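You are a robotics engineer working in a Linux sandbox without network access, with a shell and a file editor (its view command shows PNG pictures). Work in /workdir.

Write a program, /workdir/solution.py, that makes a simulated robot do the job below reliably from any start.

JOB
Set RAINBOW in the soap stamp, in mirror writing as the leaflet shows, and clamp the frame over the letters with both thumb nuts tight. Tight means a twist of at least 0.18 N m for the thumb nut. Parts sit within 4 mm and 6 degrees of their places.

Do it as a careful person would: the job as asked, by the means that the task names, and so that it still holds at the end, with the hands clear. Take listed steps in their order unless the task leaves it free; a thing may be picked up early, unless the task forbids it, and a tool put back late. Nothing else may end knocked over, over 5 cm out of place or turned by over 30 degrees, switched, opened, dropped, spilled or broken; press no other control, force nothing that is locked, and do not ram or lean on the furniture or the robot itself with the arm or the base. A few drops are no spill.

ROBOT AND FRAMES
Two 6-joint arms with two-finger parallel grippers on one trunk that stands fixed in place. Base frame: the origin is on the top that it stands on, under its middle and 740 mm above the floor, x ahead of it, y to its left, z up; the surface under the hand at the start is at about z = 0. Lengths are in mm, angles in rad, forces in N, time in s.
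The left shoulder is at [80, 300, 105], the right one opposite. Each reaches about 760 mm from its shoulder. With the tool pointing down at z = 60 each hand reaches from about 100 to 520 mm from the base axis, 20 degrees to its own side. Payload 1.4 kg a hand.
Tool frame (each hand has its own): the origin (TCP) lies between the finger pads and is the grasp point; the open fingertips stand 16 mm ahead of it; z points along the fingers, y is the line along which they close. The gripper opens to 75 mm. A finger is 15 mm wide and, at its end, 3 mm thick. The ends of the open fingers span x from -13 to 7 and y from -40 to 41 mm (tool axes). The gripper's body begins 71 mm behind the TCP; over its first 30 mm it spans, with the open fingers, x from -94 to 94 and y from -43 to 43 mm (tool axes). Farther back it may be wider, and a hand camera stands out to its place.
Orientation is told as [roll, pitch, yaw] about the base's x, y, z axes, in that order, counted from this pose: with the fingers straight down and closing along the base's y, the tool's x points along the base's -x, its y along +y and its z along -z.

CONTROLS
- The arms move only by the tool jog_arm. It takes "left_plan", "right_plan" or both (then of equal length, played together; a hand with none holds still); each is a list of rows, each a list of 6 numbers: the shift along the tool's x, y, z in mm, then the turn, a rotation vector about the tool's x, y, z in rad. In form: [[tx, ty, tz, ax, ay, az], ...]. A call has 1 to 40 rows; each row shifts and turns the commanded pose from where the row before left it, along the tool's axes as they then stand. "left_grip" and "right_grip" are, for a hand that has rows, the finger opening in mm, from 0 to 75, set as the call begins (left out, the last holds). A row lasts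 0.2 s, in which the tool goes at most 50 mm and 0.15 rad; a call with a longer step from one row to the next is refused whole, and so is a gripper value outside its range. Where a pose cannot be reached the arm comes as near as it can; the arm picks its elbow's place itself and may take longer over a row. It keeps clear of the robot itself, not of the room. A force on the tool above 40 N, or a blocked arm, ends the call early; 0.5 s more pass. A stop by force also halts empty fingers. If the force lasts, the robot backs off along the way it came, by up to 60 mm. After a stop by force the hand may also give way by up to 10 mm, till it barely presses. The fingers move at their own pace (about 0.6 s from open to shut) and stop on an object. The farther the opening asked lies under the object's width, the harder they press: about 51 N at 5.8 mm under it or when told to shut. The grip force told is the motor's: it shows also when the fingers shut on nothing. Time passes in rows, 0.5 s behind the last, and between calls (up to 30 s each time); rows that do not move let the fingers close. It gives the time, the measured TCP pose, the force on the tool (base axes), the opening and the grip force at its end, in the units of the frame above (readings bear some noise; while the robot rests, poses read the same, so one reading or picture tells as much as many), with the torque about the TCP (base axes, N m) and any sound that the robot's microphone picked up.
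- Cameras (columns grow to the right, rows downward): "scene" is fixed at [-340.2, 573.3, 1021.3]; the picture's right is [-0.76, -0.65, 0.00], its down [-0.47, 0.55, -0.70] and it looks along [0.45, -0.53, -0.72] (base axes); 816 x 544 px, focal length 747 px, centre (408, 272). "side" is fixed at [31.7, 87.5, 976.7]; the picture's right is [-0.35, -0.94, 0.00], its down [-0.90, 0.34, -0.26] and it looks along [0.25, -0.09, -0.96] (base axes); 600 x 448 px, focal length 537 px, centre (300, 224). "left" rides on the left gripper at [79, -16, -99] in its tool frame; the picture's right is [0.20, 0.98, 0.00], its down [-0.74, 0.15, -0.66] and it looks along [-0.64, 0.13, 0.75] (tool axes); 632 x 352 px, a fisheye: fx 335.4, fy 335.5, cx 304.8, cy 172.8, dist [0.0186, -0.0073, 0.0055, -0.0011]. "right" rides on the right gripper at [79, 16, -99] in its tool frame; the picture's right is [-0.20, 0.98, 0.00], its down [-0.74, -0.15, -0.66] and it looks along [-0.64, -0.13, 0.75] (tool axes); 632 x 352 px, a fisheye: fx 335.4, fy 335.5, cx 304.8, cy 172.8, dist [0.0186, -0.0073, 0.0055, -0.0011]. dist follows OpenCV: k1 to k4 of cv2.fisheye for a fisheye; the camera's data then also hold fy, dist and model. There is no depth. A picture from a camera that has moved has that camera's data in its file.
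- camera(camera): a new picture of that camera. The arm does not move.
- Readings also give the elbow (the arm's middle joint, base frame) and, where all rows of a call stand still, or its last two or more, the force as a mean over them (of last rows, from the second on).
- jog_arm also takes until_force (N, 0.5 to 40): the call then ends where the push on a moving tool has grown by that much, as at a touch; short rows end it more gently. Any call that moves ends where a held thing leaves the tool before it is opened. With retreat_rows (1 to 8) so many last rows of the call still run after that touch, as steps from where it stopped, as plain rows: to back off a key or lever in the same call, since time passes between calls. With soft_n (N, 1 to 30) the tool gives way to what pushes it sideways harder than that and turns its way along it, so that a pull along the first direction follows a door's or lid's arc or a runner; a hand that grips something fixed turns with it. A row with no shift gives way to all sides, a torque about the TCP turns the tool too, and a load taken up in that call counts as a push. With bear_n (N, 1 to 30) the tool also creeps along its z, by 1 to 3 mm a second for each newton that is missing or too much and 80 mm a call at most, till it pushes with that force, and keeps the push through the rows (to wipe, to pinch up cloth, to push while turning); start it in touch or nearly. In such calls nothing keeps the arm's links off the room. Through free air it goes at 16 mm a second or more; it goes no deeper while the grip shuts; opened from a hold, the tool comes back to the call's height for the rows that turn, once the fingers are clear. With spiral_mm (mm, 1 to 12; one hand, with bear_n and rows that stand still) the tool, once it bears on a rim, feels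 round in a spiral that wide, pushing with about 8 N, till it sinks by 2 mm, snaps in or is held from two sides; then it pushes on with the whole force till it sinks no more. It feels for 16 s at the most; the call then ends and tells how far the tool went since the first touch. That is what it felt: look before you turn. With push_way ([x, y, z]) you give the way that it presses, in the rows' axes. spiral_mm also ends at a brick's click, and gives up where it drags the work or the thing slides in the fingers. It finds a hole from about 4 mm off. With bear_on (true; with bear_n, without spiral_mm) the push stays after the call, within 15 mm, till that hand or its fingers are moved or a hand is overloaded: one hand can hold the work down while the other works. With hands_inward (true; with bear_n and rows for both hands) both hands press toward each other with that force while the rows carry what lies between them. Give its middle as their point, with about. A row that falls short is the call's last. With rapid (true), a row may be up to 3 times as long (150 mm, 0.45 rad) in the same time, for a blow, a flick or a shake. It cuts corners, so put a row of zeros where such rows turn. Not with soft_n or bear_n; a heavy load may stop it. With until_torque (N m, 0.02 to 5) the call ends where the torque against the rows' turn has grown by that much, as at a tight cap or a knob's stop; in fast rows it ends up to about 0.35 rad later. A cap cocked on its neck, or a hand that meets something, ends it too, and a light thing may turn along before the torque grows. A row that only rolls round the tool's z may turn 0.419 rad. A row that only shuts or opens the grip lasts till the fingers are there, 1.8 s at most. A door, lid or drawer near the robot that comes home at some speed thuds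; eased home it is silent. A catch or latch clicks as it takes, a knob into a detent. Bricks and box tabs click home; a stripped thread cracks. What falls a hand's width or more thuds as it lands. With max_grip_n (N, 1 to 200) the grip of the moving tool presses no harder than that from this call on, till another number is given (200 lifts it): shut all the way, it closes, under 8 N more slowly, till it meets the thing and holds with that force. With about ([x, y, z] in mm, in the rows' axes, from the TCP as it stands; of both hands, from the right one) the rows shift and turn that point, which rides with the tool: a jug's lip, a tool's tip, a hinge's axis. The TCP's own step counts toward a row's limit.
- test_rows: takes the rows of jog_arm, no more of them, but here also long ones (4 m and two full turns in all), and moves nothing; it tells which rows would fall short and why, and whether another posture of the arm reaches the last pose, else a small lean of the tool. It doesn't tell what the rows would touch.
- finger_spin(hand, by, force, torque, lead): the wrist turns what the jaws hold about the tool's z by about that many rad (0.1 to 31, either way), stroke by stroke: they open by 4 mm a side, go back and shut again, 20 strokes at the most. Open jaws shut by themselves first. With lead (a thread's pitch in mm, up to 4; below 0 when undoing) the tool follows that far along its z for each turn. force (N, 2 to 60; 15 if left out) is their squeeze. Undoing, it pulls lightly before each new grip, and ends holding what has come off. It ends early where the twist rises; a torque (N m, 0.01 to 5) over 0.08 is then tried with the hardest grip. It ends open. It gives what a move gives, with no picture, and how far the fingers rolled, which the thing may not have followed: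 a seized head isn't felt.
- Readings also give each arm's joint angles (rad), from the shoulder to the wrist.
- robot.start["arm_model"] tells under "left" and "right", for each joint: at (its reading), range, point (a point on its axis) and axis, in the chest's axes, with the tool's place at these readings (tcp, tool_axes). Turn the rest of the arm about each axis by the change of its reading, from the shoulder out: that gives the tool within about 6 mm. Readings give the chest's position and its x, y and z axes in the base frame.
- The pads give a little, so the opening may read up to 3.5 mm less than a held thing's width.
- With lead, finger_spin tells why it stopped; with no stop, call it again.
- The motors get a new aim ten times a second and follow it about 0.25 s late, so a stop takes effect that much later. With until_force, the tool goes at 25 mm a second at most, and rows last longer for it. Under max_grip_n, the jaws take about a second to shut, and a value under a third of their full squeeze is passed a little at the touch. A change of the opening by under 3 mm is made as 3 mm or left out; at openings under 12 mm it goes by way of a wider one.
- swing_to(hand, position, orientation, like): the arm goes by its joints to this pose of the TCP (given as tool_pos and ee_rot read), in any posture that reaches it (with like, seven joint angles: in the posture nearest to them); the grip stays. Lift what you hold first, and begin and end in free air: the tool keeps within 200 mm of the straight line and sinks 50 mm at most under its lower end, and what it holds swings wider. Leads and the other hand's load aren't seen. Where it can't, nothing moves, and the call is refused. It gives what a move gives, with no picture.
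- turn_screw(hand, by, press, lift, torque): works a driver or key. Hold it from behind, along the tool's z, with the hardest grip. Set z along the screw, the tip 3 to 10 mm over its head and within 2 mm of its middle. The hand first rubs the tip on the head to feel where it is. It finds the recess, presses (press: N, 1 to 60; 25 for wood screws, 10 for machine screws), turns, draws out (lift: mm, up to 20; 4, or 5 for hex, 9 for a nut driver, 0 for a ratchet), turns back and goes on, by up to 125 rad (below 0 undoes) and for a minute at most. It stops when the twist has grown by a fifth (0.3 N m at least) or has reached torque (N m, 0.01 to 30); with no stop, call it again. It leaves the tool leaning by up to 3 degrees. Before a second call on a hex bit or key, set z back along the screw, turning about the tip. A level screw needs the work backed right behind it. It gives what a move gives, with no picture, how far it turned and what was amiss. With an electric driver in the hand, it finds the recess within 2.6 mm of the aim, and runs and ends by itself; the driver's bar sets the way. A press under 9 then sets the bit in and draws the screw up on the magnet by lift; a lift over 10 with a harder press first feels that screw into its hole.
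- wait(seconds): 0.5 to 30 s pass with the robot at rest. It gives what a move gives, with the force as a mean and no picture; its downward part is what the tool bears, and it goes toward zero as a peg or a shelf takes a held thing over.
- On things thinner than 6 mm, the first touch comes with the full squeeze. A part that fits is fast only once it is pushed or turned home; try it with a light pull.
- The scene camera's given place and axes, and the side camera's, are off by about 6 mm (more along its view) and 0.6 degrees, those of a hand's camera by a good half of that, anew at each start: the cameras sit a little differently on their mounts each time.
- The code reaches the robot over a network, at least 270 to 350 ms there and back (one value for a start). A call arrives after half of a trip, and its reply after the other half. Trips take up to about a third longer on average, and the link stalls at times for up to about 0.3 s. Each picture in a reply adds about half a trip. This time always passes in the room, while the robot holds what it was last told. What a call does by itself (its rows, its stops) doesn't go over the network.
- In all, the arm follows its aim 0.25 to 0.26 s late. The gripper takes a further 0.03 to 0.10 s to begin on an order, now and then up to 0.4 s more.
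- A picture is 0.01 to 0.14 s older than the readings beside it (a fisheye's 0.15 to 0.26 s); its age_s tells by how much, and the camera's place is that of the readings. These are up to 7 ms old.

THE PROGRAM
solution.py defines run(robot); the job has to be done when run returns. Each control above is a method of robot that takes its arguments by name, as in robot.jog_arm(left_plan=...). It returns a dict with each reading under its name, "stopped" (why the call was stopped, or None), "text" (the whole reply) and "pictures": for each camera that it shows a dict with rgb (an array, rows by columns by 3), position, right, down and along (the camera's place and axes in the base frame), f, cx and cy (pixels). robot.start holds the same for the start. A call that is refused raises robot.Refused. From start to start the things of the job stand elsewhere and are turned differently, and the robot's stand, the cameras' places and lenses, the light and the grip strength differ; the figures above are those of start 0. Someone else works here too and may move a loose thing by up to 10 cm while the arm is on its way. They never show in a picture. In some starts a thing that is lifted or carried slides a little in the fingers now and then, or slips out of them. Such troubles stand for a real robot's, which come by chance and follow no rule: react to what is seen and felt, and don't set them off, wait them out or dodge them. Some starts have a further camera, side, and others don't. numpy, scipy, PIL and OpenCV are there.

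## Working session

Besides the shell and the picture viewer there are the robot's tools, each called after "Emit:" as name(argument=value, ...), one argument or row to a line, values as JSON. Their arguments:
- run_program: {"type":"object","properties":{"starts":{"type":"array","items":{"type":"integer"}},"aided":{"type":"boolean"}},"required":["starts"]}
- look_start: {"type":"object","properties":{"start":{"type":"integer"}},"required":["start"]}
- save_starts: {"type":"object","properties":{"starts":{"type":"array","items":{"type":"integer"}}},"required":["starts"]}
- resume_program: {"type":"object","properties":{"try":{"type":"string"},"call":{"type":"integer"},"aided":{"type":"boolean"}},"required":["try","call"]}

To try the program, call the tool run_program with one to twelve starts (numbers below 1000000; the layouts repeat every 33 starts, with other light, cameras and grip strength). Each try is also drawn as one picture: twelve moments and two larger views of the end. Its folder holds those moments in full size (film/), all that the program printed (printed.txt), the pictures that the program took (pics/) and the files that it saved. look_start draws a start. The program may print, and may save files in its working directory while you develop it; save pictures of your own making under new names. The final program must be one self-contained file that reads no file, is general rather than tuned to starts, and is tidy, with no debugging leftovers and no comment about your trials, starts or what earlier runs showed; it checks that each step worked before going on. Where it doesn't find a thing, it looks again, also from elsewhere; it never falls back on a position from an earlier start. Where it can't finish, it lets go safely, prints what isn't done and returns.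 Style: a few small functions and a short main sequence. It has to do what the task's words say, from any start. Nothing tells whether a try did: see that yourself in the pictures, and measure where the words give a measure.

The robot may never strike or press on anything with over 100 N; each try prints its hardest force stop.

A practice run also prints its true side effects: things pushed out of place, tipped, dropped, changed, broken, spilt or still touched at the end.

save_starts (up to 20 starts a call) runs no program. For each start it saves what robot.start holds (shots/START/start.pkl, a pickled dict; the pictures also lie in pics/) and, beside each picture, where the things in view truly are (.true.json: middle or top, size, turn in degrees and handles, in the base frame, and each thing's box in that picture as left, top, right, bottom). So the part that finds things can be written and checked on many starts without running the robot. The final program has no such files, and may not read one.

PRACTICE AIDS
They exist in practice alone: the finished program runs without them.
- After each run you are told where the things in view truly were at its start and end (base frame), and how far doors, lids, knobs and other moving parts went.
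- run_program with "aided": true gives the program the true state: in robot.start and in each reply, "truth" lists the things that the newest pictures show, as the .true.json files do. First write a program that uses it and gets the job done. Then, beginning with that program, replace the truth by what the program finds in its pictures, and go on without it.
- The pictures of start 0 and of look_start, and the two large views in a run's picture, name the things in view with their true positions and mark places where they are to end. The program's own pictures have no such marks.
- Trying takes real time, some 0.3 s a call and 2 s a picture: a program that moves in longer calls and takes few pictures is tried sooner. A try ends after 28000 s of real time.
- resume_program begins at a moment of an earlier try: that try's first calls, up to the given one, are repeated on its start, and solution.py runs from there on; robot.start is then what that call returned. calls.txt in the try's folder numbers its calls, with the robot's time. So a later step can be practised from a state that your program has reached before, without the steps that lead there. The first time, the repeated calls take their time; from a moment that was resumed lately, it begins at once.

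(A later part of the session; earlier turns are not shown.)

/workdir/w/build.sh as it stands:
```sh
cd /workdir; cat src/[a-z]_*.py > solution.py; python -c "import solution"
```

Emit:
resume_program(
  try="051_start77",
  call=435,
  aided=true,
)

```text
start 77: the program ran to its end; ended at 2611 s after 527 calls; force stops 0; side effects: none; picture: runs/052_start77/film.png
truly, at the start (base frame, mm): red letter block middle [328.0, 45.0, 15.0], turned -128.0 degrees; orange letter block middle [217.0, 19.0, 15.0], turned 33.0 degrees; yellow letter block middle [266.0, -105.0, 10.0], turned 102.0 degrees; green letter block middle [286.0, 207.0, 15.0], turned 27.0 degrees; teal letter block middle [115.0, -164.0, 15.0], turned 46.0 degrees; blue letter block middle [116.0, 217.0, 15.0], turned 104.0 degrees; purple letter block middle [330.0, -130.0, 9.0], turned 119.0 degrees; clamp frame middle [250.0, -105.0, 4.0], turned 12.0 degrees; thumb nut middle [321.0, 252.0, 6.0], turned 90.0 degrees; thumb nut middle [81.0, 35.0, 6.0], turned 48.0 degrees; red soap arch middle [248.0, -242.0, 27.0], turned -86.0 degrees; rainbow leaflet middle [486.0, -398.0, 133.0], turned -91.0 degrees; stamp leaflet middle [497.0, 111.0, 133.0], turned -95.0 degrees; yellow soap arch middle [305.0, -400.0, 20.0], turned -93.0 degrees; green soap arch middle [163.0, -258.0, 17.0], turned -94.0 degrees; rainbow mould middle [190.0, -400.0, 20.0], turned -90.0 degrees
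truly, at the end (base frame, mm): red letter block middle [166.0, 18.0, 30.0], turned -90.0 degrees; orange letter block middle [166.0, 32.0, 30.0], turned -90.0 degrees; yellow letter block middle [166.0, 44.0, 30.0], turned 90.0 degrees; green letter block middle [166.0, 56.0, 30.0], turned 90.0 degrees; teal letter block middle [167.0, 69.0, 30.0], turned -90.0 degrees; blue letter block middle [167.0, 83.0, 30.0], turned 89.0 degrees; purple letter block middle [167.0, 99.0, 30.0], turned -91.0 degrees; clamp frame middle [166.0, 61.0, 27.0], turned 89.0 degrees; thumb nut middle [168.0, 148.0, 37.0], turned 28.0 degrees; thumb nut middle [166.0, -28.0, 37.0], turned 20.0 degrees; orange soap arch middle [250.0, -555.0, 24.0], turned -87.0 degrees; blue soap arch middle [165.0, -540.0, 13.0], turned -85.0 degrees; rainbow mould middle [190.0, -400.0, 20.0], turned -90.0 degrees; yellow soap arch middle [305.0, -400.0, 20.0], turned -93.0 degrees; green soap arch middle [163.0, -258.0, 17.0], turned -94.0 degrees; red soap arch middle [248.0, -242.0, 27.0], turned -86.0 degrees
Trying again: nut 1 is not where it was.
RAINBOW is set and clamped.
cpu 56 MB 267
```

```bash
cd /workdir/w; sh build.sh
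```

```text
(no output)
```

Emit:
run_program(
  starts=[68,87,88,89,91,92,95,96,97,98,110,106],
  aided=true,
)

```text
start 68: the program ran to its end; ended at 2055 s after 699 calls; force stops 0; side effects: none; picture: runs/053_start68/film.png
truly, at the start (base frame, mm): red letter block middle [364.0, -42.0, 15.0], turned -80.0 degrees; orange letter block middle [304.0, -267.0, 15.0], turned 179.0 degrees; yellow letter block middle [343.0, 53.0, 15.0], turned -113.0 degrees; green letter block middle [257.0, 135.0, 15.0], turned -4.0 degrees; teal letter block middle [342.0, -132.0, 15.0], turned 92.0 degrees; blue letter block middle [175.0, 253.0, 15.0], turned 110.0 degrees; purple letter block middle [150.0, 135.0, 15.0], turned -117.0 degrees; clamp frame middle [244.0, -204.0, 4.0], turned -4.0 degrees; thumb nut middle [94.0, -12.0, 6.0], turned -155.0 degrees; thumb nut middle [25.0, 99.0, 6.0], turned -125.0 degrees; red soap arch middle [248.0, -342.0, 27.0], turned -86.0 degrees; stamp leaflet middle [508.0, -26.0, 133.0], turned -92.0 degrees; letter rack middle [265.0, -40.0, 6.0], turned -90.0 degrees; green soap arch middle [163.0, -358.0, 17.0], turned -94.0 degrees; rainbow leaflet middle [479.0, -500.0, 133.0], turned -90.0 degrees; soap stamp body middle [167.0, -40.0, 20.0], turned -90.0 degrees
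truly, at the end (base frame, mm): red letter block middle [167.0, -81.0, 30.0], turned -91.0 degrees; orange letter block middle [167.0, -67.0, 30.0], turned -90.0 degrees; yellow letter block middle [167.0, -55.0, 30.0], turned -91.0 degrees; green letter block middle [167.0, -43.0, 30.0], turned -91.0 degrees; teal letter block middle [167.0, -30.0, 30.0], turned -91.0 degrees; blue letter block middle [167.0, -16.0, 30.0], turned -91.0 degrees; purple letter block middle [168.0, 0.0, 30.0], turned -91.0 degrees; clamp frame middle [168.0, -38.0, 27.0], turned 89.0 degrees; thumb nut middle [168.0, 49.0, 37.0], turned -145.0 degrees; thumb nut middle [166.0, -127.0, 36.0], turned 155.0 degrees; rainbow mould middle [190.0, -500.0, 20.0], turned -90.0 degrees; yellow soap arch middle [305.0, -500.0, 20.0], turned -93.0 degrees; green soap arch middle [163.0, -358.0, 17.0], turned -94.0 degrees; red soap arch middle [248.0, -342.0, 27.0], turned -86.0 degrees; blue soap arch middle [165.0, -640.0, 13.0], turned -85.0 degrees; orange soap arch middle [250.0, -655.0, 24.0], turned -87.0 degrees
RAINBOW is set and clamped.
cpu 112 MB 273

start 87: the program ran to its end; ended at 2020 s after 739 calls; force stops 0; side effects: none; picture: runs/053_start87/film.png
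truly, at the start (base frame, mm): red letter block middle [377.0, -71.0, 15.0], turned -27.0 degrees; orange letter block middle [280.0, -108.0, 15.0], turned 105.0 degrees; yellow letter block middle [301.0, -158.0, 15.0], turned 164.0 degrees; green letter block middle [137.0, -216.0, 15.0], turned 104.0 degrees; teal letter block middle [370.0, -155.0, 15.0], turned -119.0 degrees; blue letter block middle [105.0, 174.0, 15.0], turned -160.0 degrees; purple letter block middle [275.0, 65.0, 15.0], turned -151.0 degrees; clamp frame middle [290.0, -212.0, 4.0], turned 0.0 degrees; thumb nut middle [264.0, 272.0, 6.0], turned -104.0 degrees; thumb nut middle [147.0, -11.0, 6.0], turned 165.0 degrees; red soap arch middle [298.0, -342.0, 27.0], turned -86.0 degrees; green soap arch middle [213.0, -358.0, 17.0], turned -94.0 degrees; yellow soap arch middle [355.0, -500.0, 20.0], turned -93.0 degrees; rainbow leaflet middle [529.0, -500.0, 133.0], turned -90.0 degrees; rainbow mould middle [240.0, -500.0, 20.0], turned -90.0 degrees; letter rack middle [319.0, 27.0, 6.0], turned -87.0 degrees
truly, at the end (base frame, mm): red letter block middle [217.0, -80.0, 30.0], turned -91.0 degrees; orange letter block middle [217.0, -67.0, 30.0], turned -91.0 degrees; yellow letter block middle [217.0, -55.0, 30.0], turned -90.0 degrees; green letter block middle [217.0, -43.0, 30.0], turned 90.0 degrees; teal letter block middle [217.0, -29.0, 30.0], turned -90.0 degrees; blue letter block middle [218.0, -16.0, 30.0], turned -90.0 degrees; purple letter block middle [218.0, 0.0, 30.0], turned -90.0 degrees; clamp frame middle [218.0, -40.0, 27.0], turned 89.0 degrees; thumb nut middle [218.0, 49.0, 37.0], turned -179.0 degrees; thumb nut middle [216.0, -127.0, 36.0], turned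 17.0 degrees; rainbow mould middle [240.0, -500.0, 20.0], turned -90.0 degrees; green soap arch middle [213.0, -358.0, 17.0], turned -94.0 degrees; red soap arch middle [298.0, -342.0, 27.0], turned -86.0 degrees; yellow soap arch middle [355.0, -500.0, 20.0], turned -93.0 degrees; blue soap arch middle [215.0, -640.0, 13.0], turned -85.0 degrees; orange soap arch middle [300.0, -655.0, 24.0], turned -87.0 degrees
RAINBOW is set and clamped.
cpu 96 MB 273

start 88: the program ran to its end; ended at 1927 s after 710 calls; force stops 0; side effects: none; picture: runs/053_start88/film.png
truly, at the start (base frame, mm): red letter block middle [376.0, -68.0, 15.0], turned 86.0 degrees; orange letter block middle [139.0, -54.0, 15.0], turned 64.0 degrees; yellow letter block middle [368.0, 7.0, 15.0], turned 28.0 degrees; green letter block middle [376.0, -164.0, 15.0], turned 114.0 degrees; teal letter block middle [380.0, -123.0, 15.0], turned 107.0 degrees; blue letter block middle [390.0, -249.0, 15.0], turned 45.0 degrees; purple letter block middle [362.0, -382.0, 15.0], turned 79.0 degrees; clamp frame middle [290.0, -312.0, 4.0], turned 0.0 degrees; thumb nut middle [62.0, -99.0, 6.0], turned -129.0 degrees; thumb nut middle [277.0, 20.0, 6.0], turned -37.0 degrees; red soap arch middle [298.0, -442.0, 27.0], turned -86.0 degrees; letter rack middle [315.0, -140.0, 6.0], turned -90.0 degrees; soap stamp body middle [217.0, -140.0, 20.0], turned -90.0 degrees; green soap arch middle [213.0, -458.0, 17.0], turned -94.0 degrees; stamp leaflet middle [555.0, -33.0, 133.0], turned -96.0 degrees; yellow soap arch middle [355.0, -600.0, 20.0], turned -93.0 degrees
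truly, at the end (base frame, mm): red letter block middle [217.0, -180.0, 30.0], turned -91.0 degrees; orange letter block middle [217.0, -167.0, 30.0], turned -91.0 degrees; yellow letter block middle [217.0, -155.0, 30.0], turned 89.0 degrees; green letter block middle [217.0, -143.0, 30.0], turned -91.0 degrees; teal letter block middle [217.0, -129.0, 30.0], turned -91.0 degrees; blue letter block middle [217.0, -115.0, 30.0], turned 89.0 degrees; purple letter block middle [218.0, -99.0, 30.0], turned -91.0 degrees; clamp frame middle [218.0, -138.0, 27.0], turned 89.0 degrees; thumb nut middle [218.0, -51.0, 37.0], turned -130.0 degrees; thumb nut middle [216.0, -227.0, 36.0], turned 140.0 degrees; green soap arch middle [213.0, -458.0, 17.0], turned -94.0 degrees; red soap arch middle [298.0, -442.0, 27.0], turned -86.0 degrees; rainbow mould middle [240.0, -600.0, 20.0], turned -90.0 degrees; yellow soap arch middle [355.0, -600.0, 20.0], turned -93.0 degrees; blue soap arch middle [215.0, -740.0, 13.0], turned -85.0 degrees; orange soap arch middle [300.0, -755.0, 24.0], turned -87.0 degrees
Trying again: the right arm was stopped: stopped in row 9 (right hand): the held thing left the tool; the commanded pose is now the measured one.
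RAINBOW is set and clamped.
cpu 87 MB 273

start 89: the program ran to its end; ended at 2179 s after 758 calls; force stops 0; side effects: none; picture: runs/053_start89/film.png
truly, at the start (base frame, mm): red letter block middle [301.0, 153.0, 15.0], turned -53.0 degrees; orange letter block middle [126.0, -148.0, 15.0], turned 11.0 degrees; yellow letter block middle [179.0, 184.0, 15.0], turned 64.0 degrees; green letter block middle [400.0, -73.0, 15.0], turned -118.0 degrees; teal letter block middle [129.0, 107.0, 15.0], turned -160.0 degrees; blue letter block middle [149.0, -314.0, 15.0], turned -159.0 degrees; purple letter block middle [269.0, -19.0, 15.0], turned 3.0 degrees; clamp frame middle [271.0, -222.0, 4.0], turned -4.0 degrees; thumb nut middle [277.0, 99.0, 6.0], turned -10.0 degrees; thumb nut middle [155.0, -15.0, 6.0], turned 62.0 degrees; red soap arch middle [298.0, -342.0, 27.0], turned -86.0 degrees; green soap arch middle [213.0, -358.0, 17.0], turned -94.0 degrees; yellow soap arch middle [355.0, -500.0, 20.0], turned -93.0 degrees; rainbow leaflet middle [529.0, -500.0, 133.0], turned -90.0 degrees; rainbow mould middle [240.0, -500.0, 20.0], turned -90.0 degrees; letter rack middle [315.0, -40.0, 6.0], turned -90.0 degrees
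truly, at the end (base frame, mm): red letter block middle [217.0, -81.0, 30.0], turned -90.0 degrees; orange letter block middle [217.0, -68.0, 30.0], turned -90.0 degrees; yellow letter block middle [217.0, -56.0, 30.0], turned 90.0 degrees; green letter block middle [217.0, -43.0, 30.0], turned -90.0 degrees; teal letter block middle [217.0, -30.0, 30.0], turned -90.0 degrees; blue letter block middle [217.0, -16.0, 30.0], turned -90.0 degrees; purple letter block middle [218.0, -1.0, 30.0], turned -91.0 degrees; clamp frame middle [218.0, -40.0, 27.0], turned 89.0 degrees; thumb nut middle [216.0, -127.0, 36.0], turned -74.0 degrees; thumb nut middle [218.0, 49.0, 37.0], turned 146.0 degrees; rainbow mould middle [240.0, -500.0, 20.0], turned -90.0 degrees; green soap arch middle [213.0, -358.0, 17.0], turned -94.0 degrees; red soap arch middle [298.0, -342.0, 27.0], turned -86.0 degrees; yellow soap arch middle [355.0, -500.0, 20.0], turned -93.0 degrees; blue soap arch middle [215.0, -640.0, 13.0], turned -85.0 degrees; orange soap arch middle [300.0, -655.0, 24.0], turned -87.0 degrees
RAINBOW is set and clamped.
cpu 94 MB 271

start 91: the program ran to its end; ended at 2288 s after 811 calls; force stops 0; side effects: none; picture: runs/053_start91/film.png
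truly, at the start (base frame, mm): red letter block middle [391.0, -104.0, 15.0], turned 95.0 degrees; orange letter block middle [287.0, 124.0, 15.0], turned -11.0 degrees; yellow letter block middle [317.0, 179.0, 15.0], turned 51.0 degrees; green letter block middle [97.0, 105.0, 15.0], turned -123.0 degrees; teal letter block middle [162.0, 107.0, 15.0], turned 93.0 degrees; blue letter block middle [354.0, -285.0, 15.0], turned -93.0 degrees; purple letter block middle [358.0, 167.0, 15.0], turned 166.0 degrees; clamp frame middle [309.0, -215.0, 4.0], turned -7.0 degrees; thumb nut middle [206.0, 144.0, 6.0], turned 7.0 degrees; thumb nut middle [384.0, 55.0, 6.0], turned -149.0 degrees; red soap arch middle [298.0, -342.0, 27.0], turned -86.0 degrees; green soap arch middle [213.0, -358.0, 17.0], turned -94.0 degrees; yellow soap arch middle [355.0, -500.0, 20.0], turned -93.0 degrees; rainbow leaflet middle [529.0, -500.0, 133.0], turned -90.0 degrees; rainbow mould middle [240.0, -500.0, 20.0], turned -90.0 degrees; letter rack middle [315.0, -40.0, 6.0], turned -90.0 degrees
truly, at the end (base frame, mm): red letter block middle [217.0, -83.0, 30.0], turned -91.0 degrees; orange letter block middle [217.0, -69.0, 30.0], turned -91.0 degrees; yellow letter block middle [217.0, -57.0, 30.0], turned 89.0 degrees; green letter block middle [217.0, -45.0, 30.0], turned -91.0 degrees; teal letter block middle [217.0, -32.0, 30.0], turned -91.0 degrees; blue letter block middle [217.0, -18.0, 30.0], turned -91.0 degrees; purple letter block middle [218.0, -2.0, 30.0], turned -91.0 degrees; clamp frame middle [218.0, -42.0, 27.0], turned 89.0 degrees; thumb nut middle [218.0, 47.0, 37.0], turned -44.0 degrees; thumb nut middle [216.0, -129.0, 36.0], turned 22.0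 degrees; rainbow mould middle [240.0, -500.0, 20.0], turned -90.0 degrees; green soap arch middle [213.0, -358.0, 17.0], turned -94.0 degrees; red soap arch middle [298.0, -342.0, 27.0], turned -86.0 degrees; yellow soap arch middle [355.0, -500.0, 20.0], turned -93.0 degrees; blue soap arch middle [215.0, -640.0, 13.0], turned -85.0 degrees; orange soap arch middle [300.0, -655.0, 24.0], turned -87.0 degrees
RAINBOW is set and clamped.
cpu 101 MB 271

start 92: the program ran to its end; ended at 2270 s after 812 calls; force stops 0; side effects: none; picture: runs/053_start92/film.png
truly, at the start (base frame, mm): red letter block middle [249.0, 175.0, 15.0], turned 97.0 degrees; orange letter block middle [118.0, 58.0, 15.0], turned -105.0 degrees; yellow letter block middle [220.0, 218.0, 15.0], turned -8.0 degrees; green letter block middle [295.0, 215.0, 15.0], turned -101.0 degrees; teal letter block middle [123.0, 222.0, 15.0], turned 136.0 degrees; blue letter block middle [182.0, 167.0, 15.0], turned -7.0 degrees; purple letter block middle [223.0, -220.0, 15.0], turned -164.0 degrees; clamp frame middle [247.0, -153.0, 4.0], turned -2.0 degrees; thumb nut middle [368.0, 51.0, 6.0], turned 179.0 degrees; thumb nut middle [398.0, 148.0, 6.0], turned 27.0 degrees; red soap arch middle [298.0, -292.0, 27.0], turned -86.0 degrees; yellow soap arch middle [355.0, -450.0, 20.0], turned -93.0 degrees; rainbow leaflet middle [529.0, -450.0, 133.0], turned -90.0 degrees; green soap arch middle [213.0, -308.0, 17.0], turned -94.0 degrees; rainbow mould middle [240.0, -450.0, 20.0], turned -90.0 degrees; stamp leaflet middle [562.0, 75.0, 133.0], turned -81.0 degrees
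truly, at the end (base frame, mm): red letter block middle [217.0, -30.0, 30.0], turned -91.0 degrees; orange letter block middle [217.0, -16.0, 30.0], turned -91.0 degrees; yellow letter block middle [217.0, -4.0, 30.0], turned -91.0 degrees; green letter block middle [217.0, 8.0, 30.0], turned -91.0 degrees; teal letter block middle [217.0, 21.0, 30.0], turned -91.0 degrees; blue letter block middle [217.0, 35.0, 30.0], turned -91.0 degrees; purple letter block middle [218.0, 50.0, 30.0], turned -91.0 degrees; clamp frame middle [218.0, 11.0, 27.0], turned 89.0 degrees; thumb nut middle [216.0, -78.0, 36.0], turned 138.0 degrees; thumb nut middle [218.0, 98.0, 37.0], turned 10.0 degrees; rainbow mould middle [240.0, -450.0, 20.0], turned -90.0 degrees; blue soap arch middle [215.0, -590.0, 13.0], turned -85.0 degrees; yellow soap arch middle [355.0, -450.0, 20.0], turned -93.0 degrees; orange soap arch middle [300.0, -605.0, 24.0], turned -87.0 degrees; green soap arch middle [213.0, -308.0, 17.0], turned -94.0 degrees; red soap arch middle [298.0, -292.0, 27.0], turned -86.0 degrees
Trying again: the fingers missed W.
RAINBOW is set and clamped.
cpu 108 MB 270

start 95: the program ran to its end; ended at 2219 s after 792 calls; force stops 0; side effects: none; picture: runs/053_start95/film.png
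truly, at the start (base frame, mm): red letter block middle [220.0, -114.0, 15.0], turned 83.0 degrees; orange letter block middle [89.0, 58.0, 15.0], turned 166.0 degrees; yellow letter block middle [108.0, 130.0, 15.0], turned -74.0 degrees; green letter block middle [366.0, 173.0, 15.0], turned 34.0 degrees; teal letter block middle [300.0, -155.0, 15.0], turned 90.0 degrees; blue letter block middle [215.0, 187.0, 15.0], turned -10.0 degrees; purple letter block middle [352.0, -87.0, 15.0], turned -101.0 degrees; clamp frame middle [219.0, -225.0, 4.0], turned -9.0 degrees; thumb nut middle [127.0, 238.0, 6.0], turned -78.0 degrees; thumb nut middle [57.0, -82.0, 6.0], turned 155.0 degrees; red soap arch middle [248.0, -342.0, 27.0], turned -86.0 degrees; stamp leaflet middle [522.0, -21.0, 133.0], turned -88.0 degrees; letter rack middle [265.0, -40.0, 6.0], turned -90.0 degrees; green soap arch middle [163.0, -358.0, 17.0], turned -94.0 degrees; rainbow leaflet middle [479.0, -500.0, 133.0], turned -90.0 degrees; soap stamp body middle [167.0, -40.0, 20.0], turned -90.0 degrees
truly, at the end (base frame, mm): red letter block middle [167.0, -81.0, 30.0], turned -91.0 degrees; orange letter block middle [167.0, -68.0, 30.0], turned -91.0 degrees; yellow letter block middle [167.0, -56.0, 30.0], turned 89.0 degrees; green letter block middle [167.0, -44.0, 30.0], turned -91.0 degrees; teal letter block middle [167.0, -30.0, 30.0], turned -91.0 degrees; blue letter block middle [167.0, -17.0, 30.0], turned -91.0 degrees; purple letter block middle [168.0, -1.0, 30.0], turned -91.0 degrees; clamp frame middle [168.0, -39.0, 27.0], turned 89.0 degrees; thumb nut middle [168.0, 48.0, 37.0], turned -135.0 degrees; thumb nut middle [166.0, -128.0, 36.0], turned 112.0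 degrees; rainbow mould middle [190.0, -500.0, 20.0], turned -90.0 degrees; yellow soap arch middle [305.0, -500.0, 20.0], turned -93.0 degrees; green soap arch middle [163.0, -358.0, 17.0], turned -94.0 degrees; red soap arch middle [248.0, -342.0, 27.0], turned -86.0 degrees; blue soap arch middle [165.0, -640.0, 13.0], turned -85.0 degrees; orange soap arch middle [250.0, -655.0, 24.0], turned -87.0 degrees
Trying again: the right arm was stopped: out of reach.
REFUSED swing_to it found no way there; nothing moved
REFUSED swing_to it found no way there; nothing moved
RAINBOW is set and clamped.
cpu 105 MB 277

start 96: the program ran to its end; ended at 1955 s after 711 calls; force stops 0; side effects: none; picture: runs/053_start96/film.png
truly, at the start (base frame, mm): red letter block middle [241.0, -360.0, 15.0], turned 119.0 degrees; orange letter block middle [159.0, -99.0, 15.0], turned 99.0 degrees; yellow letter block middle [209.0, 35.0, 15.0], turned 158.0 degrees; green letter block middle [379.0, -220.0, 15.0], turned -57.0 degrees; teal letter block middle [376.0, -3.0, 15.0], turned 18.0 degrees; blue letter block middle [62.0, -127.0, 15.0], turned -104.0 degrees; purple letter block middle [359.0, -370.0, 15.0], turned -49.0 degrees; clamp frame middle [235.0, -298.0, 4.0], turned -2.0 degrees; thumb nut middle [340.0, 80.0, 6.0], turned -143.0 degrees; thumb nut middle [122.0, 53.0, 6.0], turned -127.0 degrees; red soap arch middle [298.0, -442.0, 27.0], turned -86.0 degrees; letter rack middle [315.0, -140.0, 6.0], turned -90.0 degrees; stamp leaflet middle [540.0, -109.0, 133.0], turned -96.0 degrees; soap stamp body middle [217.0, -140.0, 20.0], turned -90.0 degrees; green soap arch middle [213.0, -458.0, 17.0], turned -94.0 degrees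; yellow soap arch middle [355.0, -600.0, 20.0], turned -93.0 degrees
truly, at the end (base frame, mm): red letter block middle [217.0, -179.0, 30.0], turned -91.0 degrees; orange letter block middle [217.0, -166.0, 30.0], turned -91.0 degrees; yellow letter block middle [217.0, -154.0, 30.0], turned 89.0 degrees; green letter block middle [217.0, -142.0, 30.0], turned -91.0 degrees; teal letter block middle [217.0, -128.0, 30.0], turned -91.0 degrees; blue letter block middle [217.0, -115.0, 30.0], turned -91.0 degrees; purple letter block middle [218.0, -99.0, 30.0], turned -91.0 degrees; clamp frame middle [218.0, -138.0, 27.0], turned 89.0 degrees; thumb nut middle [216.0, -227.0, 36.0], turned -22.0 degrees; thumb nut middle [218.0, -51.0, 37.0], turned -135.0 degrees; green soap arch middle [213.0, -458.0, 17.0], turned -94.0 degrees; red soap arch middle [298.0, -442.0, 27.0], turned -86.0 degrees; rainbow mould middle [240.0, -600.0, 20.0], turned -90.0 degrees; yellow soap arch middle [355.0, -600.0, 20.0], turned -93.0 degrees; blue soap arch middle [215.0, -740.0, 13.0], turned -85.0 degrees; orange soap arch middle [300.0, -755.0, 24.0], turned -87.0 degrees
RAINBOW is set and clamped.
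cpu 90 MB 273

start 97: the program ran to its end; ended at 2133 s after 766 calls; force stops 0; side effects: none; picture: runs/053_start97/film.png
truly, at the start (base frame, mm): red letter block middle [395.0, 84.0, 15.0], turned 79.0 degrees; orange letter block middle [386.0, -174.0, 18.0], turned 155.0 degrees; yellow letter block middle [232.0, 123.0, 15.0], turned -42.0 degrees; green letter block middle [217.0, 204.0, 15.0], turned -94.0 degrees; teal letter block middle [142.0, -166.0, 15.0], turned -36.0 degrees; blue letter block middle [385.0, -9.0, 15.0], turned 86.0 degrees; purple letter block middle [157.0, 156.0, 15.0], turned 33.0 degrees; clamp frame middle [313.0, -205.0, 4.0], turned -6.0 degrees; thumb nut middle [289.0, 233.0, 6.0], turned 148.0 degrees; thumb nut middle [346.0, 99.0, 6.0], turned 107.0 degrees; red soap arch middle [298.0, -342.0, 27.0], turned -86.0 degrees; green soap arch middle [213.0, -358.0, 17.0], turned -94.0 degrees; yellow soap arch middle [355.0, -500.0, 20.0], turned -93.0 degrees; rainbow leaflet middle [529.0, -500.0, 133.0], turned -90.0 degrees; rainbow mould middle [240.0, -500.0, 20.0], turned -90.0 degrees; letter rack middle [315.0, -40.0, 6.0], turned -90.0 degrees
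truly, at the end (base frame, mm): red letter block middle [217.0, -81.0, 30.0], turned -91.0 degrees; orange letter block middle [217.0, -68.0, 30.0], turned -91.0 degrees; yellow letter block middle [217.0, -56.0, 30.0], turned 89.0 degrees; green letter block middle [217.0, -44.0, 30.0], turned -91.0 degrees; teal letter block middle [217.0, -30.0, 30.0], turned -91.0 degrees; blue letter block middle [217.0, -17.0, 30.0], turned 89.0 degrees; purple letter block middle [218.0, -1.0, 30.0], turned -91.0 degrees; clamp frame middle [218.0, -40.0, 27.0], turned 89.0 degrees; thumb nut middle [218.0, 49.0, 37.0], turned 100.0 degrees; thumb nut middle [216.0, -127.0, 36.0], turned 87.0 degrees; rainbow mould middle [240.0, -500.0, 20.0], turned -90.0 degrees; green soap arch middle [213.0, -358.0, 17.0], turned -94.0 degrees; yellow soap arch middle [355.0, -500.0, 20.0], turned -93.0 degrees; red soap arch middle [298.0, -342.0, 27.0], turned -86.0 degrees; blue soap arch middle [215.0, -640.0, 13.0], turned -85.0 degrees; orange soap arch middle [300.0, -655.0, 24.0], turned -87.0 degrees
RAINBOW is set and clamped.
cpu 100 MB 275

start 98: the program ran to its end; ended at 1974 s after 727 calls; force stops 0; side effects: none; picture: runs/053_start98/film.png
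truly, at the start (base frame, mm): red letter block middle [151.0, -118.0, 15.0], turned -6.0 degrees; orange letter block middle [375.0, -167.0, 15.0], turned -125.0 degrees; yellow letter block middle [379.0, 72.0, 15.0], turned 91.0 degrees; green letter block middle [371.0, 1.0, 15.0], turned 78.0 degrees; teal letter block middle [385.0, -75.0, 15.0], turned -16.0 degrees; blue letter block middle [167.0, -290.0, 15.0], turned -71.0 degrees; purple letter block middle [158.0, 212.0, 15.0], turned 63.0 degrees; clamp frame middle [290.0, -212.0, 4.0], turned 0.0 degrees; thumb nut middle [265.0, -155.0, 6.0], turned -180.0 degrees; thumb nut middle [137.0, 54.0, 6.0], turned -157.0 degrees; red soap arch middle [298.0, -342.0, 27.0], turned -86.0 degrees; green soap arch middle [213.0, -358.0, 17.0], turned -94.0 degrees; yellow soap arch middle [355.0, -500.0, 20.0], turned -93.0 degrees; rainbow leaflet middle [529.0, -500.0, 133.0], turned -90.0 degrees; rainbow mould middle [240.0, -500.0, 20.0], turned -90.0 degrees; letter rack middle [315.0, -40.0, 6.0], turned -90.0 degrees
truly, at the end (base frame, mm): red letter block middle [217.0, -83.0, 30.0], turned -90.0 degrees; orange letter block middle [217.0, -69.0, 30.0], turned -90.0 degrees; yellow letter block middle [217.0, -57.0, 30.0], turned 90.0 degrees; green letter block middle [217.0, -45.0, 30.0], turned 90.0 degrees; teal letter block middle [217.0, -32.0, 30.0], turned -91.0 degrees; blue letter block middle [217.0, -18.0, 30.0], turned 89.0 degrees; purple letter block middle [218.0, -2.0, 30.0], turned -91.0 degrees; clamp frame middle [218.0, -41.0, 27.0], turned 89.0 degrees; thumb nut middle [216.0, -129.0, 36.0], turned 125.0 degrees; thumb nut middle [218.0, 47.0, 37.0], turned 173.0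 degrees; rainbow mould middle [240.0, -500.0, 20.0], turned -90.0 degrees; green soap arch middle [213.0, -358.0, 17.0], turned -94.0 degrees; red soap arch middle [298.0, -342.0, 27.0], turned -86.0 degrees; yellow soap arch middle [355.0, -500.0, 20.0], turned -93.0 degrees; blue soap arch middle [215.0, -640.0, 13.0], turned -85.0 degrees; orange soap arch middle [300.0, -655.0, 24.0], turned -87.0 degrees
RAINBOW is set and clamped.
cpu 89 MB 271

start 110: the program ran to its end; ended at 2744 s after 970 calls; force stops 0; side effects: none; picture: runs/053_start110/film.png
truly, at the start (base frame, mm): red letter block middle [328.0, 45.0, 15.0], turned -128.0 degrees; orange letter block middle [217.0, 19.0, 15.0], turned 33.0 degrees; yellow letter block middle [266.0, -105.0, 10.0], turned 102.0 degrees; green letter block middle [286.0, 207.0, 15.0], turned 27.0 degrees; teal letter block middle [115.0, -164.0, 15.0], turned 46.0 degrees; blue letter block middle [116.0, 217.0, 15.0], turned 104.0 degrees; purple letter block middle [330.0, -130.0, 9.0], turned 119.0 degrees; clamp frame middle [250.0, -105.0, 4.0], turned 12.0 degrees; thumb nut middle [321.0, 252.0, 6.0], turned 90.0 degrees; thumb nut middle [81.0, 35.0, 6.0], turned 48.0 degrees; red soap arch middle [248.0, -242.0, 27.0], turned -86.0 degrees; rainbow leaflet middle [486.0, -398.0, 133.0], turned -91.0 degrees; stamp leaflet middle [497.0, 111.0, 133.0], turned -95.0 degrees; yellow soap arch middle [305.0, -400.0, 20.0], turned -93.0 degrees; green soap arch middle [163.0, -258.0, 17.0], turned -94.0 degrees; rainbow mould middle [190.0, -400.0, 20.0], turned -90.0 degrees
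truly, at the end (base frame, mm): red letter block middle [166.0, 20.0, 30.0], turned -90.0 degrees; orange letter block middle [166.0, 33.0, 30.0], turned -90.0 degrees; yellow letter block middle [166.0, 45.0, 30.0], turned 90.0 degrees; green letter block middle [166.0, 57.0, 30.0], turned 90.0 degrees; teal letter block middle [167.0, 71.0, 30.0], turned -90.0 degrees; blue letter block middle [167.0, 85.0, 30.0], turned 89.0 degrees; purple letter block middle [167.0, 100.0, 30.0], turned -90.0 degrees; clamp frame middle [166.0, 60.0, 27.0], turned 89.0 degrees; thumb nut middle [166.0, -28.0, 37.0], turned 104.0 degrees; thumb nut middle [168.0, 148.0, 36.0], turned -107.0 degrees; orange soap arch middle [250.0, -555.0, 24.0], turned -87.0 degrees; blue soap arch middle [165.0, -540.0, 13.0], turned -85.0 degrees; rainbow mould middle [190.0, -400.0, 20.0], turned -90.0 degrees; yellow soap arch middle [305.0, -400.0, 20.0], turned -93.0 degrees; green soap arch middle [163.0, -258.0, 17.0], turned -94.0 degrees; red soap arch middle [248.0, -242.0, 27.0], turned -86.0 degrees
Trying again: the left arm was stopped: out of reach.
Trying again: the left arm was stopped: out of reach.
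Trying again: the fingers missed W.
RAINBOW is set and clamped.
cpu 185 MB 316

start 106: the program ran to its end; ended at 2173 s after 772 calls; force stops 0; side effects: none; picture: runs/053_start106/film.png
truly, at the start (base frame, mm): red letter block middle [350.0, -160.0, 7.0], turned 123.0 degrees; orange letter block middle [387.0, 115.0, 15.0], turned 38.0 degrees; yellow letter block middle [379.0, -99.0, 15.0], turned 52.0 degrees; green letter block middle [271.0, 174.0, 15.0], turned 107.0 degrees; teal letter block middle [232.0, -290.0, 15.0], turned -86.0 degrees; blue letter block middle [276.0, 120.0, 15.0], turned -108.0 degrees; purple letter block middle [144.0, 66.0, 15.0], turned -161.0 degrees; clamp frame middle [244.0, -204.0, 4.0], turned -3.0 degrees; thumb nut middle [72.0, 88.0, 6.0], turned -35.0 degrees; thumb nut middle [143.0, 146.0, 6.0], turned 91.0 degrees; red soap arch middle [298.0, -342.0, 27.0], turned -86.0 degrees; green soap arch middle [213.0, -358.0, 17.0], turned -94.0 degrees; yellow soap arch middle [355.0, -500.0, 20.0], turned -93.0 degrees; rainbow leaflet middle [529.0, -500.0, 133.0], turned -90.0 degrees; rainbow mould middle [240.0, -500.0, 20.0], turned -90.0 degrees; letter rack middle [315.0, -40.0, 6.0], turned -90.0 degrees
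truly, at the end (base frame, mm): red letter block middle [217.0, -81.0, 30.0], turned -91.0 degrees; orange letter block middle [217.0, -67.0, 30.0], turned -91.0 degrees; yellow letter block middle [217.0, -55.0, 30.0], turned 89.0 degrees; green letter block middle [217.0, -43.0, 30.0], turned 89.0 degrees; teal letter block middle [217.0, -30.0, 30.0], turned -91.0 degrees; blue letter block middle [218.0, -16.0, 30.0], turned -91.0 degrees; purple letter block middle [218.0, 0.0, 30.0], turned -91.0 degrees; clamp frame middle [218.0, -40.0, 27.0], turned 89.0 degrees; thumb nut middle [216.0, -127.0, 36.0], turned 63.0 degrees; thumb nut middle [218.0, 49.0, 37.0], turned 138.0 degrees; rainbow mould middle [240.0, -500.0, 20.0], turned -90.0 degrees; green soap arch middle [213.0, -358.0, 17.0], turned -94.0 degrees; yellow soap arch middle [355.0, -500.0, 20.0], turned -93.0 degrees; blue soap arch middle [215.0, -640.0, 13.0], turned -85.0 degrees; red soap arch middle [298.0, -342.0, 27.0], turned -86.0 degrees; orange soap arch middle [300.0, -655.0, 24.0], turned -87.0 degrees
RAINBOW is set and clamped.
cpu 103 MB 309
```

```bash
cd /workdir/runs; cat > ../w/tail.py <<'E'
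import sys,glob,re
for d in sorted(sum((glob.glob(f'/workdir/runs/{a}*') for a in sys.argv[1:]),[])):
    out=[];cur=None
    for l in open(d+'/dbg.txt'):
        if l.startswith('==== mount'): cur=[l[11:].split(' at')[0],0,0,0];out.append(cur)
        elif l.startswith('plan'): cur[1]+=1
        elif l.startswith('trouble the robot'): cur[2]+=1
        elif l.startswith('double'): out.append(['double '+l[7:-1],9,0,0])
    s=' '.join(f'{n}:{p-b}+{b}b' for n,p,b,_ in out if p-b>2 or b>2)
    if s: print(d[14:],s)
E
python ../w/tail.py 050 051 053; grep -B4 -A8 'arm was stopped' 053_start95/dbg.txt | cut -c1-200; sed -n '/mount W/,/mount frame/p' 053_start110/dbg.txt | grep -E '^(plan|trouble|grip|after)' | cut -c1-150
```

```text
050_start66 frame:3+1b
050_start76 I:3+1b
050_start84 W:3+0b
050_start90 N:3+0b
050_start93 nut 1:3+0b
050_start94 I:3+0b
051_start68 nut 1:12+3b
051_start73 R:3+0b
051_start77 W:4+0b nut 1:9+15b
053_start110 double nut 1 nut 2:9+0b O:4+3b W:9+0b
053_start68 double nut 1 nut 2:9+0b
053_start92 B:2+3b
053_start95 I:3+1b
==== mount I at call 121
plan I right 826 direct cost=6.2 skew=0 direct=6.2 least=4.4 tool=[[-0.0, 0.0, -1.0], [-3.5, 0.0, 31.0]]
#32 c125 look r [107. 134.  86.] ['I']: I .78m.75/1/.88/1 O .84m.76/1/.91/4 nut 2 .76m.52/.37/1/1
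   c126 jog_arm: None | 
trouble the right arm was stopped: out of reach
plan I right 827 direct cost=7.9 skew=0 direct=7.9 least=4.4 tool=[[-0.0, 0.0, -1.0], [-3.5, 0.0, 34.5]]
   c127 jog_arm: None | 
   c128 jog_arm: None | 
   c129 test_rows: None | 
   c130 test_rows: None | 
   c131 test_rows: None | 
   c132 test_rows: None | 
   c133 test_rows: None | 
plan W right 854 [ 335. -150.    8.] cost=16.2 skew=0 direct=inf least=2.6 tool=[[1.0, -0.0, -0.0], [-10.0, 0.0, 22.0]]
grip W [ 0.09 -0.13 -2.7   0.    0.    0.  ] [-2.9, -2.2, -1.4]
trouble the fingers missed W
plan W right 53 [ 335. -150.    8.] cost=16.4 skew=0 direct=inf least=2.6 tool=[[1.0, 0.0, -0.0], [-10.0, 0.0, 22.5]]
grip W [-1.9   1.12 -3.16 -0.   -0.    0.01] [-3.2, -1.0, 0.3]
plan W right 53 [ 335. -150.    8.] cost=16.8 skew=0 direct=inf least=2.5 tool=[[1.0, 0.0, -0.0], [-10.0, 0.0, 22.5]]
grip W [ 0.38  0.2  -2.02 -0.   -0.   -0.01] [-0.2, -0.8, 1.9]
plan W right 53 [ 335. -150.    8.] cost=17.0 skew=0 direct=inf least=2.5 tool=[[1.0, 0.0, -0.0], [-10.0, 0.0, 22.5]]
grip W [-1.7  -1.98 -1.9   0.01  0.   -0.  ] [4.3, 0.7, -0.3]
plan W right 53 [ 335. -150.    8.] cost=17.0 skew=0 direct=inf least=2.5 tool=[[1.0, 0.0, -0.0], [-10.0, 0.0, 22.5]]
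grip W [ 0.02 -0.02 -1.85 -0.01  0.   -0.  ] [0.5, 0.6, -1.6]
plan W right 53 [ 335. -150.    8.] cost=17.0 skew=0 direct=inf least=2.5 tool=[[1.0, 0.0, -0.0], [-10.0, 0.0, 22.5]]
grip W [ 0.64 -0.15 -2.68 -0.    0.   -0.  ] [0.2, 0.8, -2.5]
plan W right 53 [ 335. -150.    8.] cost=16.9 skew=0 direct=inf least=2.5 tool=[[1.0, 0.0, -0.0], [-10.0, 0.0, 22.5]]
grip W [-0.38  0.55 -1.56 -0.   -0.   -0.  ] [-4.0, -0.1, -0.6]
plan W right 825 [ 335. -150.    2.] cost=16.7 skew=0 direct=inf least=2.6 tool=[[0.9, -0.0, -0.5], [-13.4, 0.0, 24.7]]
grip W [-2.1  -0.01 -2.57  0.   -0.   -0.  ] [-4.0, 0.7, -0.4]
plan W right 764 direct cost=3.0 skew=0 direct=3.0 least=2.6 tool=[[-0.0, 0.0, -1.0], [-3.5, 0.0, 31.0]]
grip W [-0.55 -0.19 -1.38  0.   -0.    0.  ] [-0.4, -0.2, 1.9]
after W True [ 0.7  -0.17 -0.01  0.   -0.01 -0.01]
```

```bash
cd /workdir/runs; sed -n '/mount W/,/mount frame/p' 053_start110/dbg.txt | grep -v test_rows | python3 -c "
import sys,re
for l in sys.stdin:
    l=l.rstrip()
    if l.startswith('#'): l=l.split(']:')[0]+'] '+' '.join(m.group(0) for m in re.finditer(r'\?W\[\S*| W(!!)? [-.\d]\S*',l))
    print(l[:170])" | sed -n 4,32p; sed -n '/mount W/,/mount frame/p' 051_start77/dbg.txt | grep -E '^(plan|trouble|grip|after|hold)' | cut -c1-150;  sed -n '/mount O/,/mount W/p' 053_start110/dbg.txt | grep -E '^(plan|trouble|grip|after)' | cut -c1-150
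```

```text
grip W [ 0.09 -0.13 -2.7   0.    0.    0.  ] [-2.9, -2.2, -1.4]
trouble the fingers missed W
#66 c387 look r [ 327. -131.  116.] ['W'] ?W[320,-117]L.81  W .91m.79/1/.82/1
plan W right 53 [ 335. -150.    8.] cost=16.4 skew=0 direct=inf least=2.6 tool=[[1.0, 0.0, -0.0], [-10.0, 0.0, 22.5]]
#67 c390 look r [ 330. -137.   74.] ['W']  W .92m.82/1/.92/0
grip W [-1.9   1.12 -3.16 -0.   -0.    0.01] [-3.2, -1.0, 0.3]
#68 c400 look r [ 335. -173.   59.] ['W']  W .89m.77/.93/.82/3
hold W 19.1 [ 0.68 -0.01  2.31  0.   -0.04 -0.  ]
#69 c404 look r [ 329. -174.   70.] ['W']  W .91m.79/1/.92/0
plan W right 53 [ 335. -150.    8.] cost=16.8 skew=0 direct=inf least=2.5 tool=[[1.0, 0.0, -0.0], [-10.0, 0.0, 22.5]]
#70 c407 look r [ 331. -170.   73.] ['W']  W .91m.80/1/.93/0
grip W [ 0.38  0.2  -2.02 -0.   -0.   -0.01] [-0.2, -0.8, 1.9]
#71 c413 look r [ 336. -169.   57.] ['W']  W .88m.77/.94/.83/5
hold W 19.1 [-2.79  0.09  0.35  0.   -0.05  0.  ]
#72 c417 look r [ 334. -170.   71.] ['W']  W .88m.80/1/.84/2
plan W right 53 [ 335. -150.    8.] cost=17.0 skew=0 direct=inf least=2.5 tool=[[1.0, 0.0, -0.0], [-10.0, 0.0, 22.5]]
#73 c420 look r [ 330. -170.   76.] ['W']  W .88m.78/1/.91/0
grip W [-1.7  -1.98 -1.9   0.01  0.   -0.  ] [4.3, 0.7, -0.3]
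#74 c430 look r [ 334. -173.   57.] ['W']  W .90m.76/.93/.81/8
hold W 19.1 [-0.13  0.21  1.11  0.   -0.07 -0.  ]
#75 c434 look r [ 332. -171.   70.] ['W']  W .89m.80/1/.91/0
plan W right 53 [ 335. -150.    8.] cost=17.0 skew=0 direct=inf least=2.5 tool=[[1.0, 0.0, -0.0], [-10.0, 0.0, 22.5]]
#76 c437 look r [ 332. -169.   74.] ['W']  W .90m.80/1/.91/0
grip W [ 0.02 -0.02 -1.85 -0.01  0.   -0.  ] [0.5, 0.6, -1.6]
#77 c445 look r [ 337. -169.   57.] ['W']  W .90m.78/.94/.84/7
hold W 19.1 [-2.33  0.13  0.85  0.01 -0.06 -0.  ]
#78 c449 look r [ 333. -170.   71.] ['W']  W .89m.81/1/.88/1
plan W right 53 [ 335. -150.    8.] cost=17.0 skew=0 direct=inf least=2.5 tool=[[1.0, 0.0, -0.0], [-10.0, 0.0, 22.5]]
#79 c452 look r [ 333. -170.   74.] ['W']  W .89m.79/1/.84/0
plan W right 854 [ 335. -150.    8.] cost=17.1 skew=0 direct=inf least=2.7 tool=[[1.0, -0.0, -0.0], [-10.0, 0.0, 22.0]]
grip W [ 0.62 -0.55 -1.28  0.    0.   -0.  ] [3.8, 2.8, 0.2]
trouble the fingers missed W
plan W right 54 [ 335. -150.    8.] cost=18.0 skew=0 direct=inf least=2.6 tool=[[1.0, 0.0, -0.0], [-13.5, 0.0, 22.5]]
grip W [-0.01  0.39 -2.94 -0.   -0.    0.  ] [-2.3, -0.2, -0.3]
hold W 19.1 [-0.6   0.25  3.34  0.02 -0.05 -0.  ]
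plan W right 806 [ 335. -150.    2.] cost=13.2 skew=0 direct=inf least=2.6 tool=[[0.7, -0.0, -0.7], [-11.0, 0.0, 24.2]]
grip W [-0.88  0.51 -1.57 -0.    0.    0.  ] [-0.1, -0.8, 2.8]
hold W 18.8 [ 0.18 -0.2   2.04 -0.01 -0.01  0.01]
plan W right 764 direct cost=3.1 skew=0 direct=3.1 least=2.7 tool=[[-0.0, 0.0, -1.0], [-3.5, 0.0, 31.0]]
grip W [ 1.07 -0.35 -1.1   0.    0.   -0.  ] [0.3, 0.7, -1.5]
hold W 19.1 [-1.31 -0.01  1.94 -0.   -0.01  0.  ]
hold W 19.1 [-1.4  -0.04  2.07 -0.   -0.01  0.  ]
after W True [ 1.06 -0.14 -0.01  0.   -0.01 -0.02]
plan O right 758 direct cost=12.1 skew=0 direct=12.1 least=2.1 tool=[[-0.5, 0.0, -0.9], [2.0, -0.0, 35.4]]
trouble the robot is in the way of its right arm
plan O left 500 [ 110. -150.    0.] cost=13.0 skew=0 direct=17.1 least=2.1 tool=[[-0.0, -0.5, -0.9], [0.0, 8.0, 31.9]]
trouble the left arm was stopped: out of reach
plan O left 494 [110. -90.   0.] cost=14.0 skew=0 direct=17.1 least=2.1 tool=[[-0.0, -0.5, -0.9], [0.0, 11.5, 29.9]]
trouble the left arm was stopped: out of reach
plan O right 761 [305.   0.   0.] cost=15.2 skew=0 direct=17.1 least=2.1 tool=[[-0.5, 0.0, -0.9], [3.7, -0.0, 34.4]]
trouble the robot is in the way of its right arm
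plan O right 743 [305. -30.   0.] cost=13.7 skew=0 direct=20.1 least=2.1 tool=[[-0.7, 0.0, -0.7], [5.7, -0.0, 34.4]]
trouble the robot is in the way of its right arm
plan O left 493 [ 110. -105.    0.] cost=15.7 skew=0 direct=20.1 least=2.1 tool=[[-0.0, -0.5, -0.9], [0.0, 9.8, 26.9]]
grip O [ 0.28  0.52 -1.4   0.   -0.    0.  ] [0.7, 1.8, -1.8]
plan O right 787 direct cost=2.6 skew=0 direct=2.6 least=2.1 tool=[[-0.0, 0.0, -1.0], [-5.5, 0.0, 31.0]]
grip O [-0.53 -0.08 -1.32  0.   -0.    0.  ] [0.6, -3.9, -0.1]
after O True [ 1.06  0.84 -0.01  0.   -0.02 -0.02]
```

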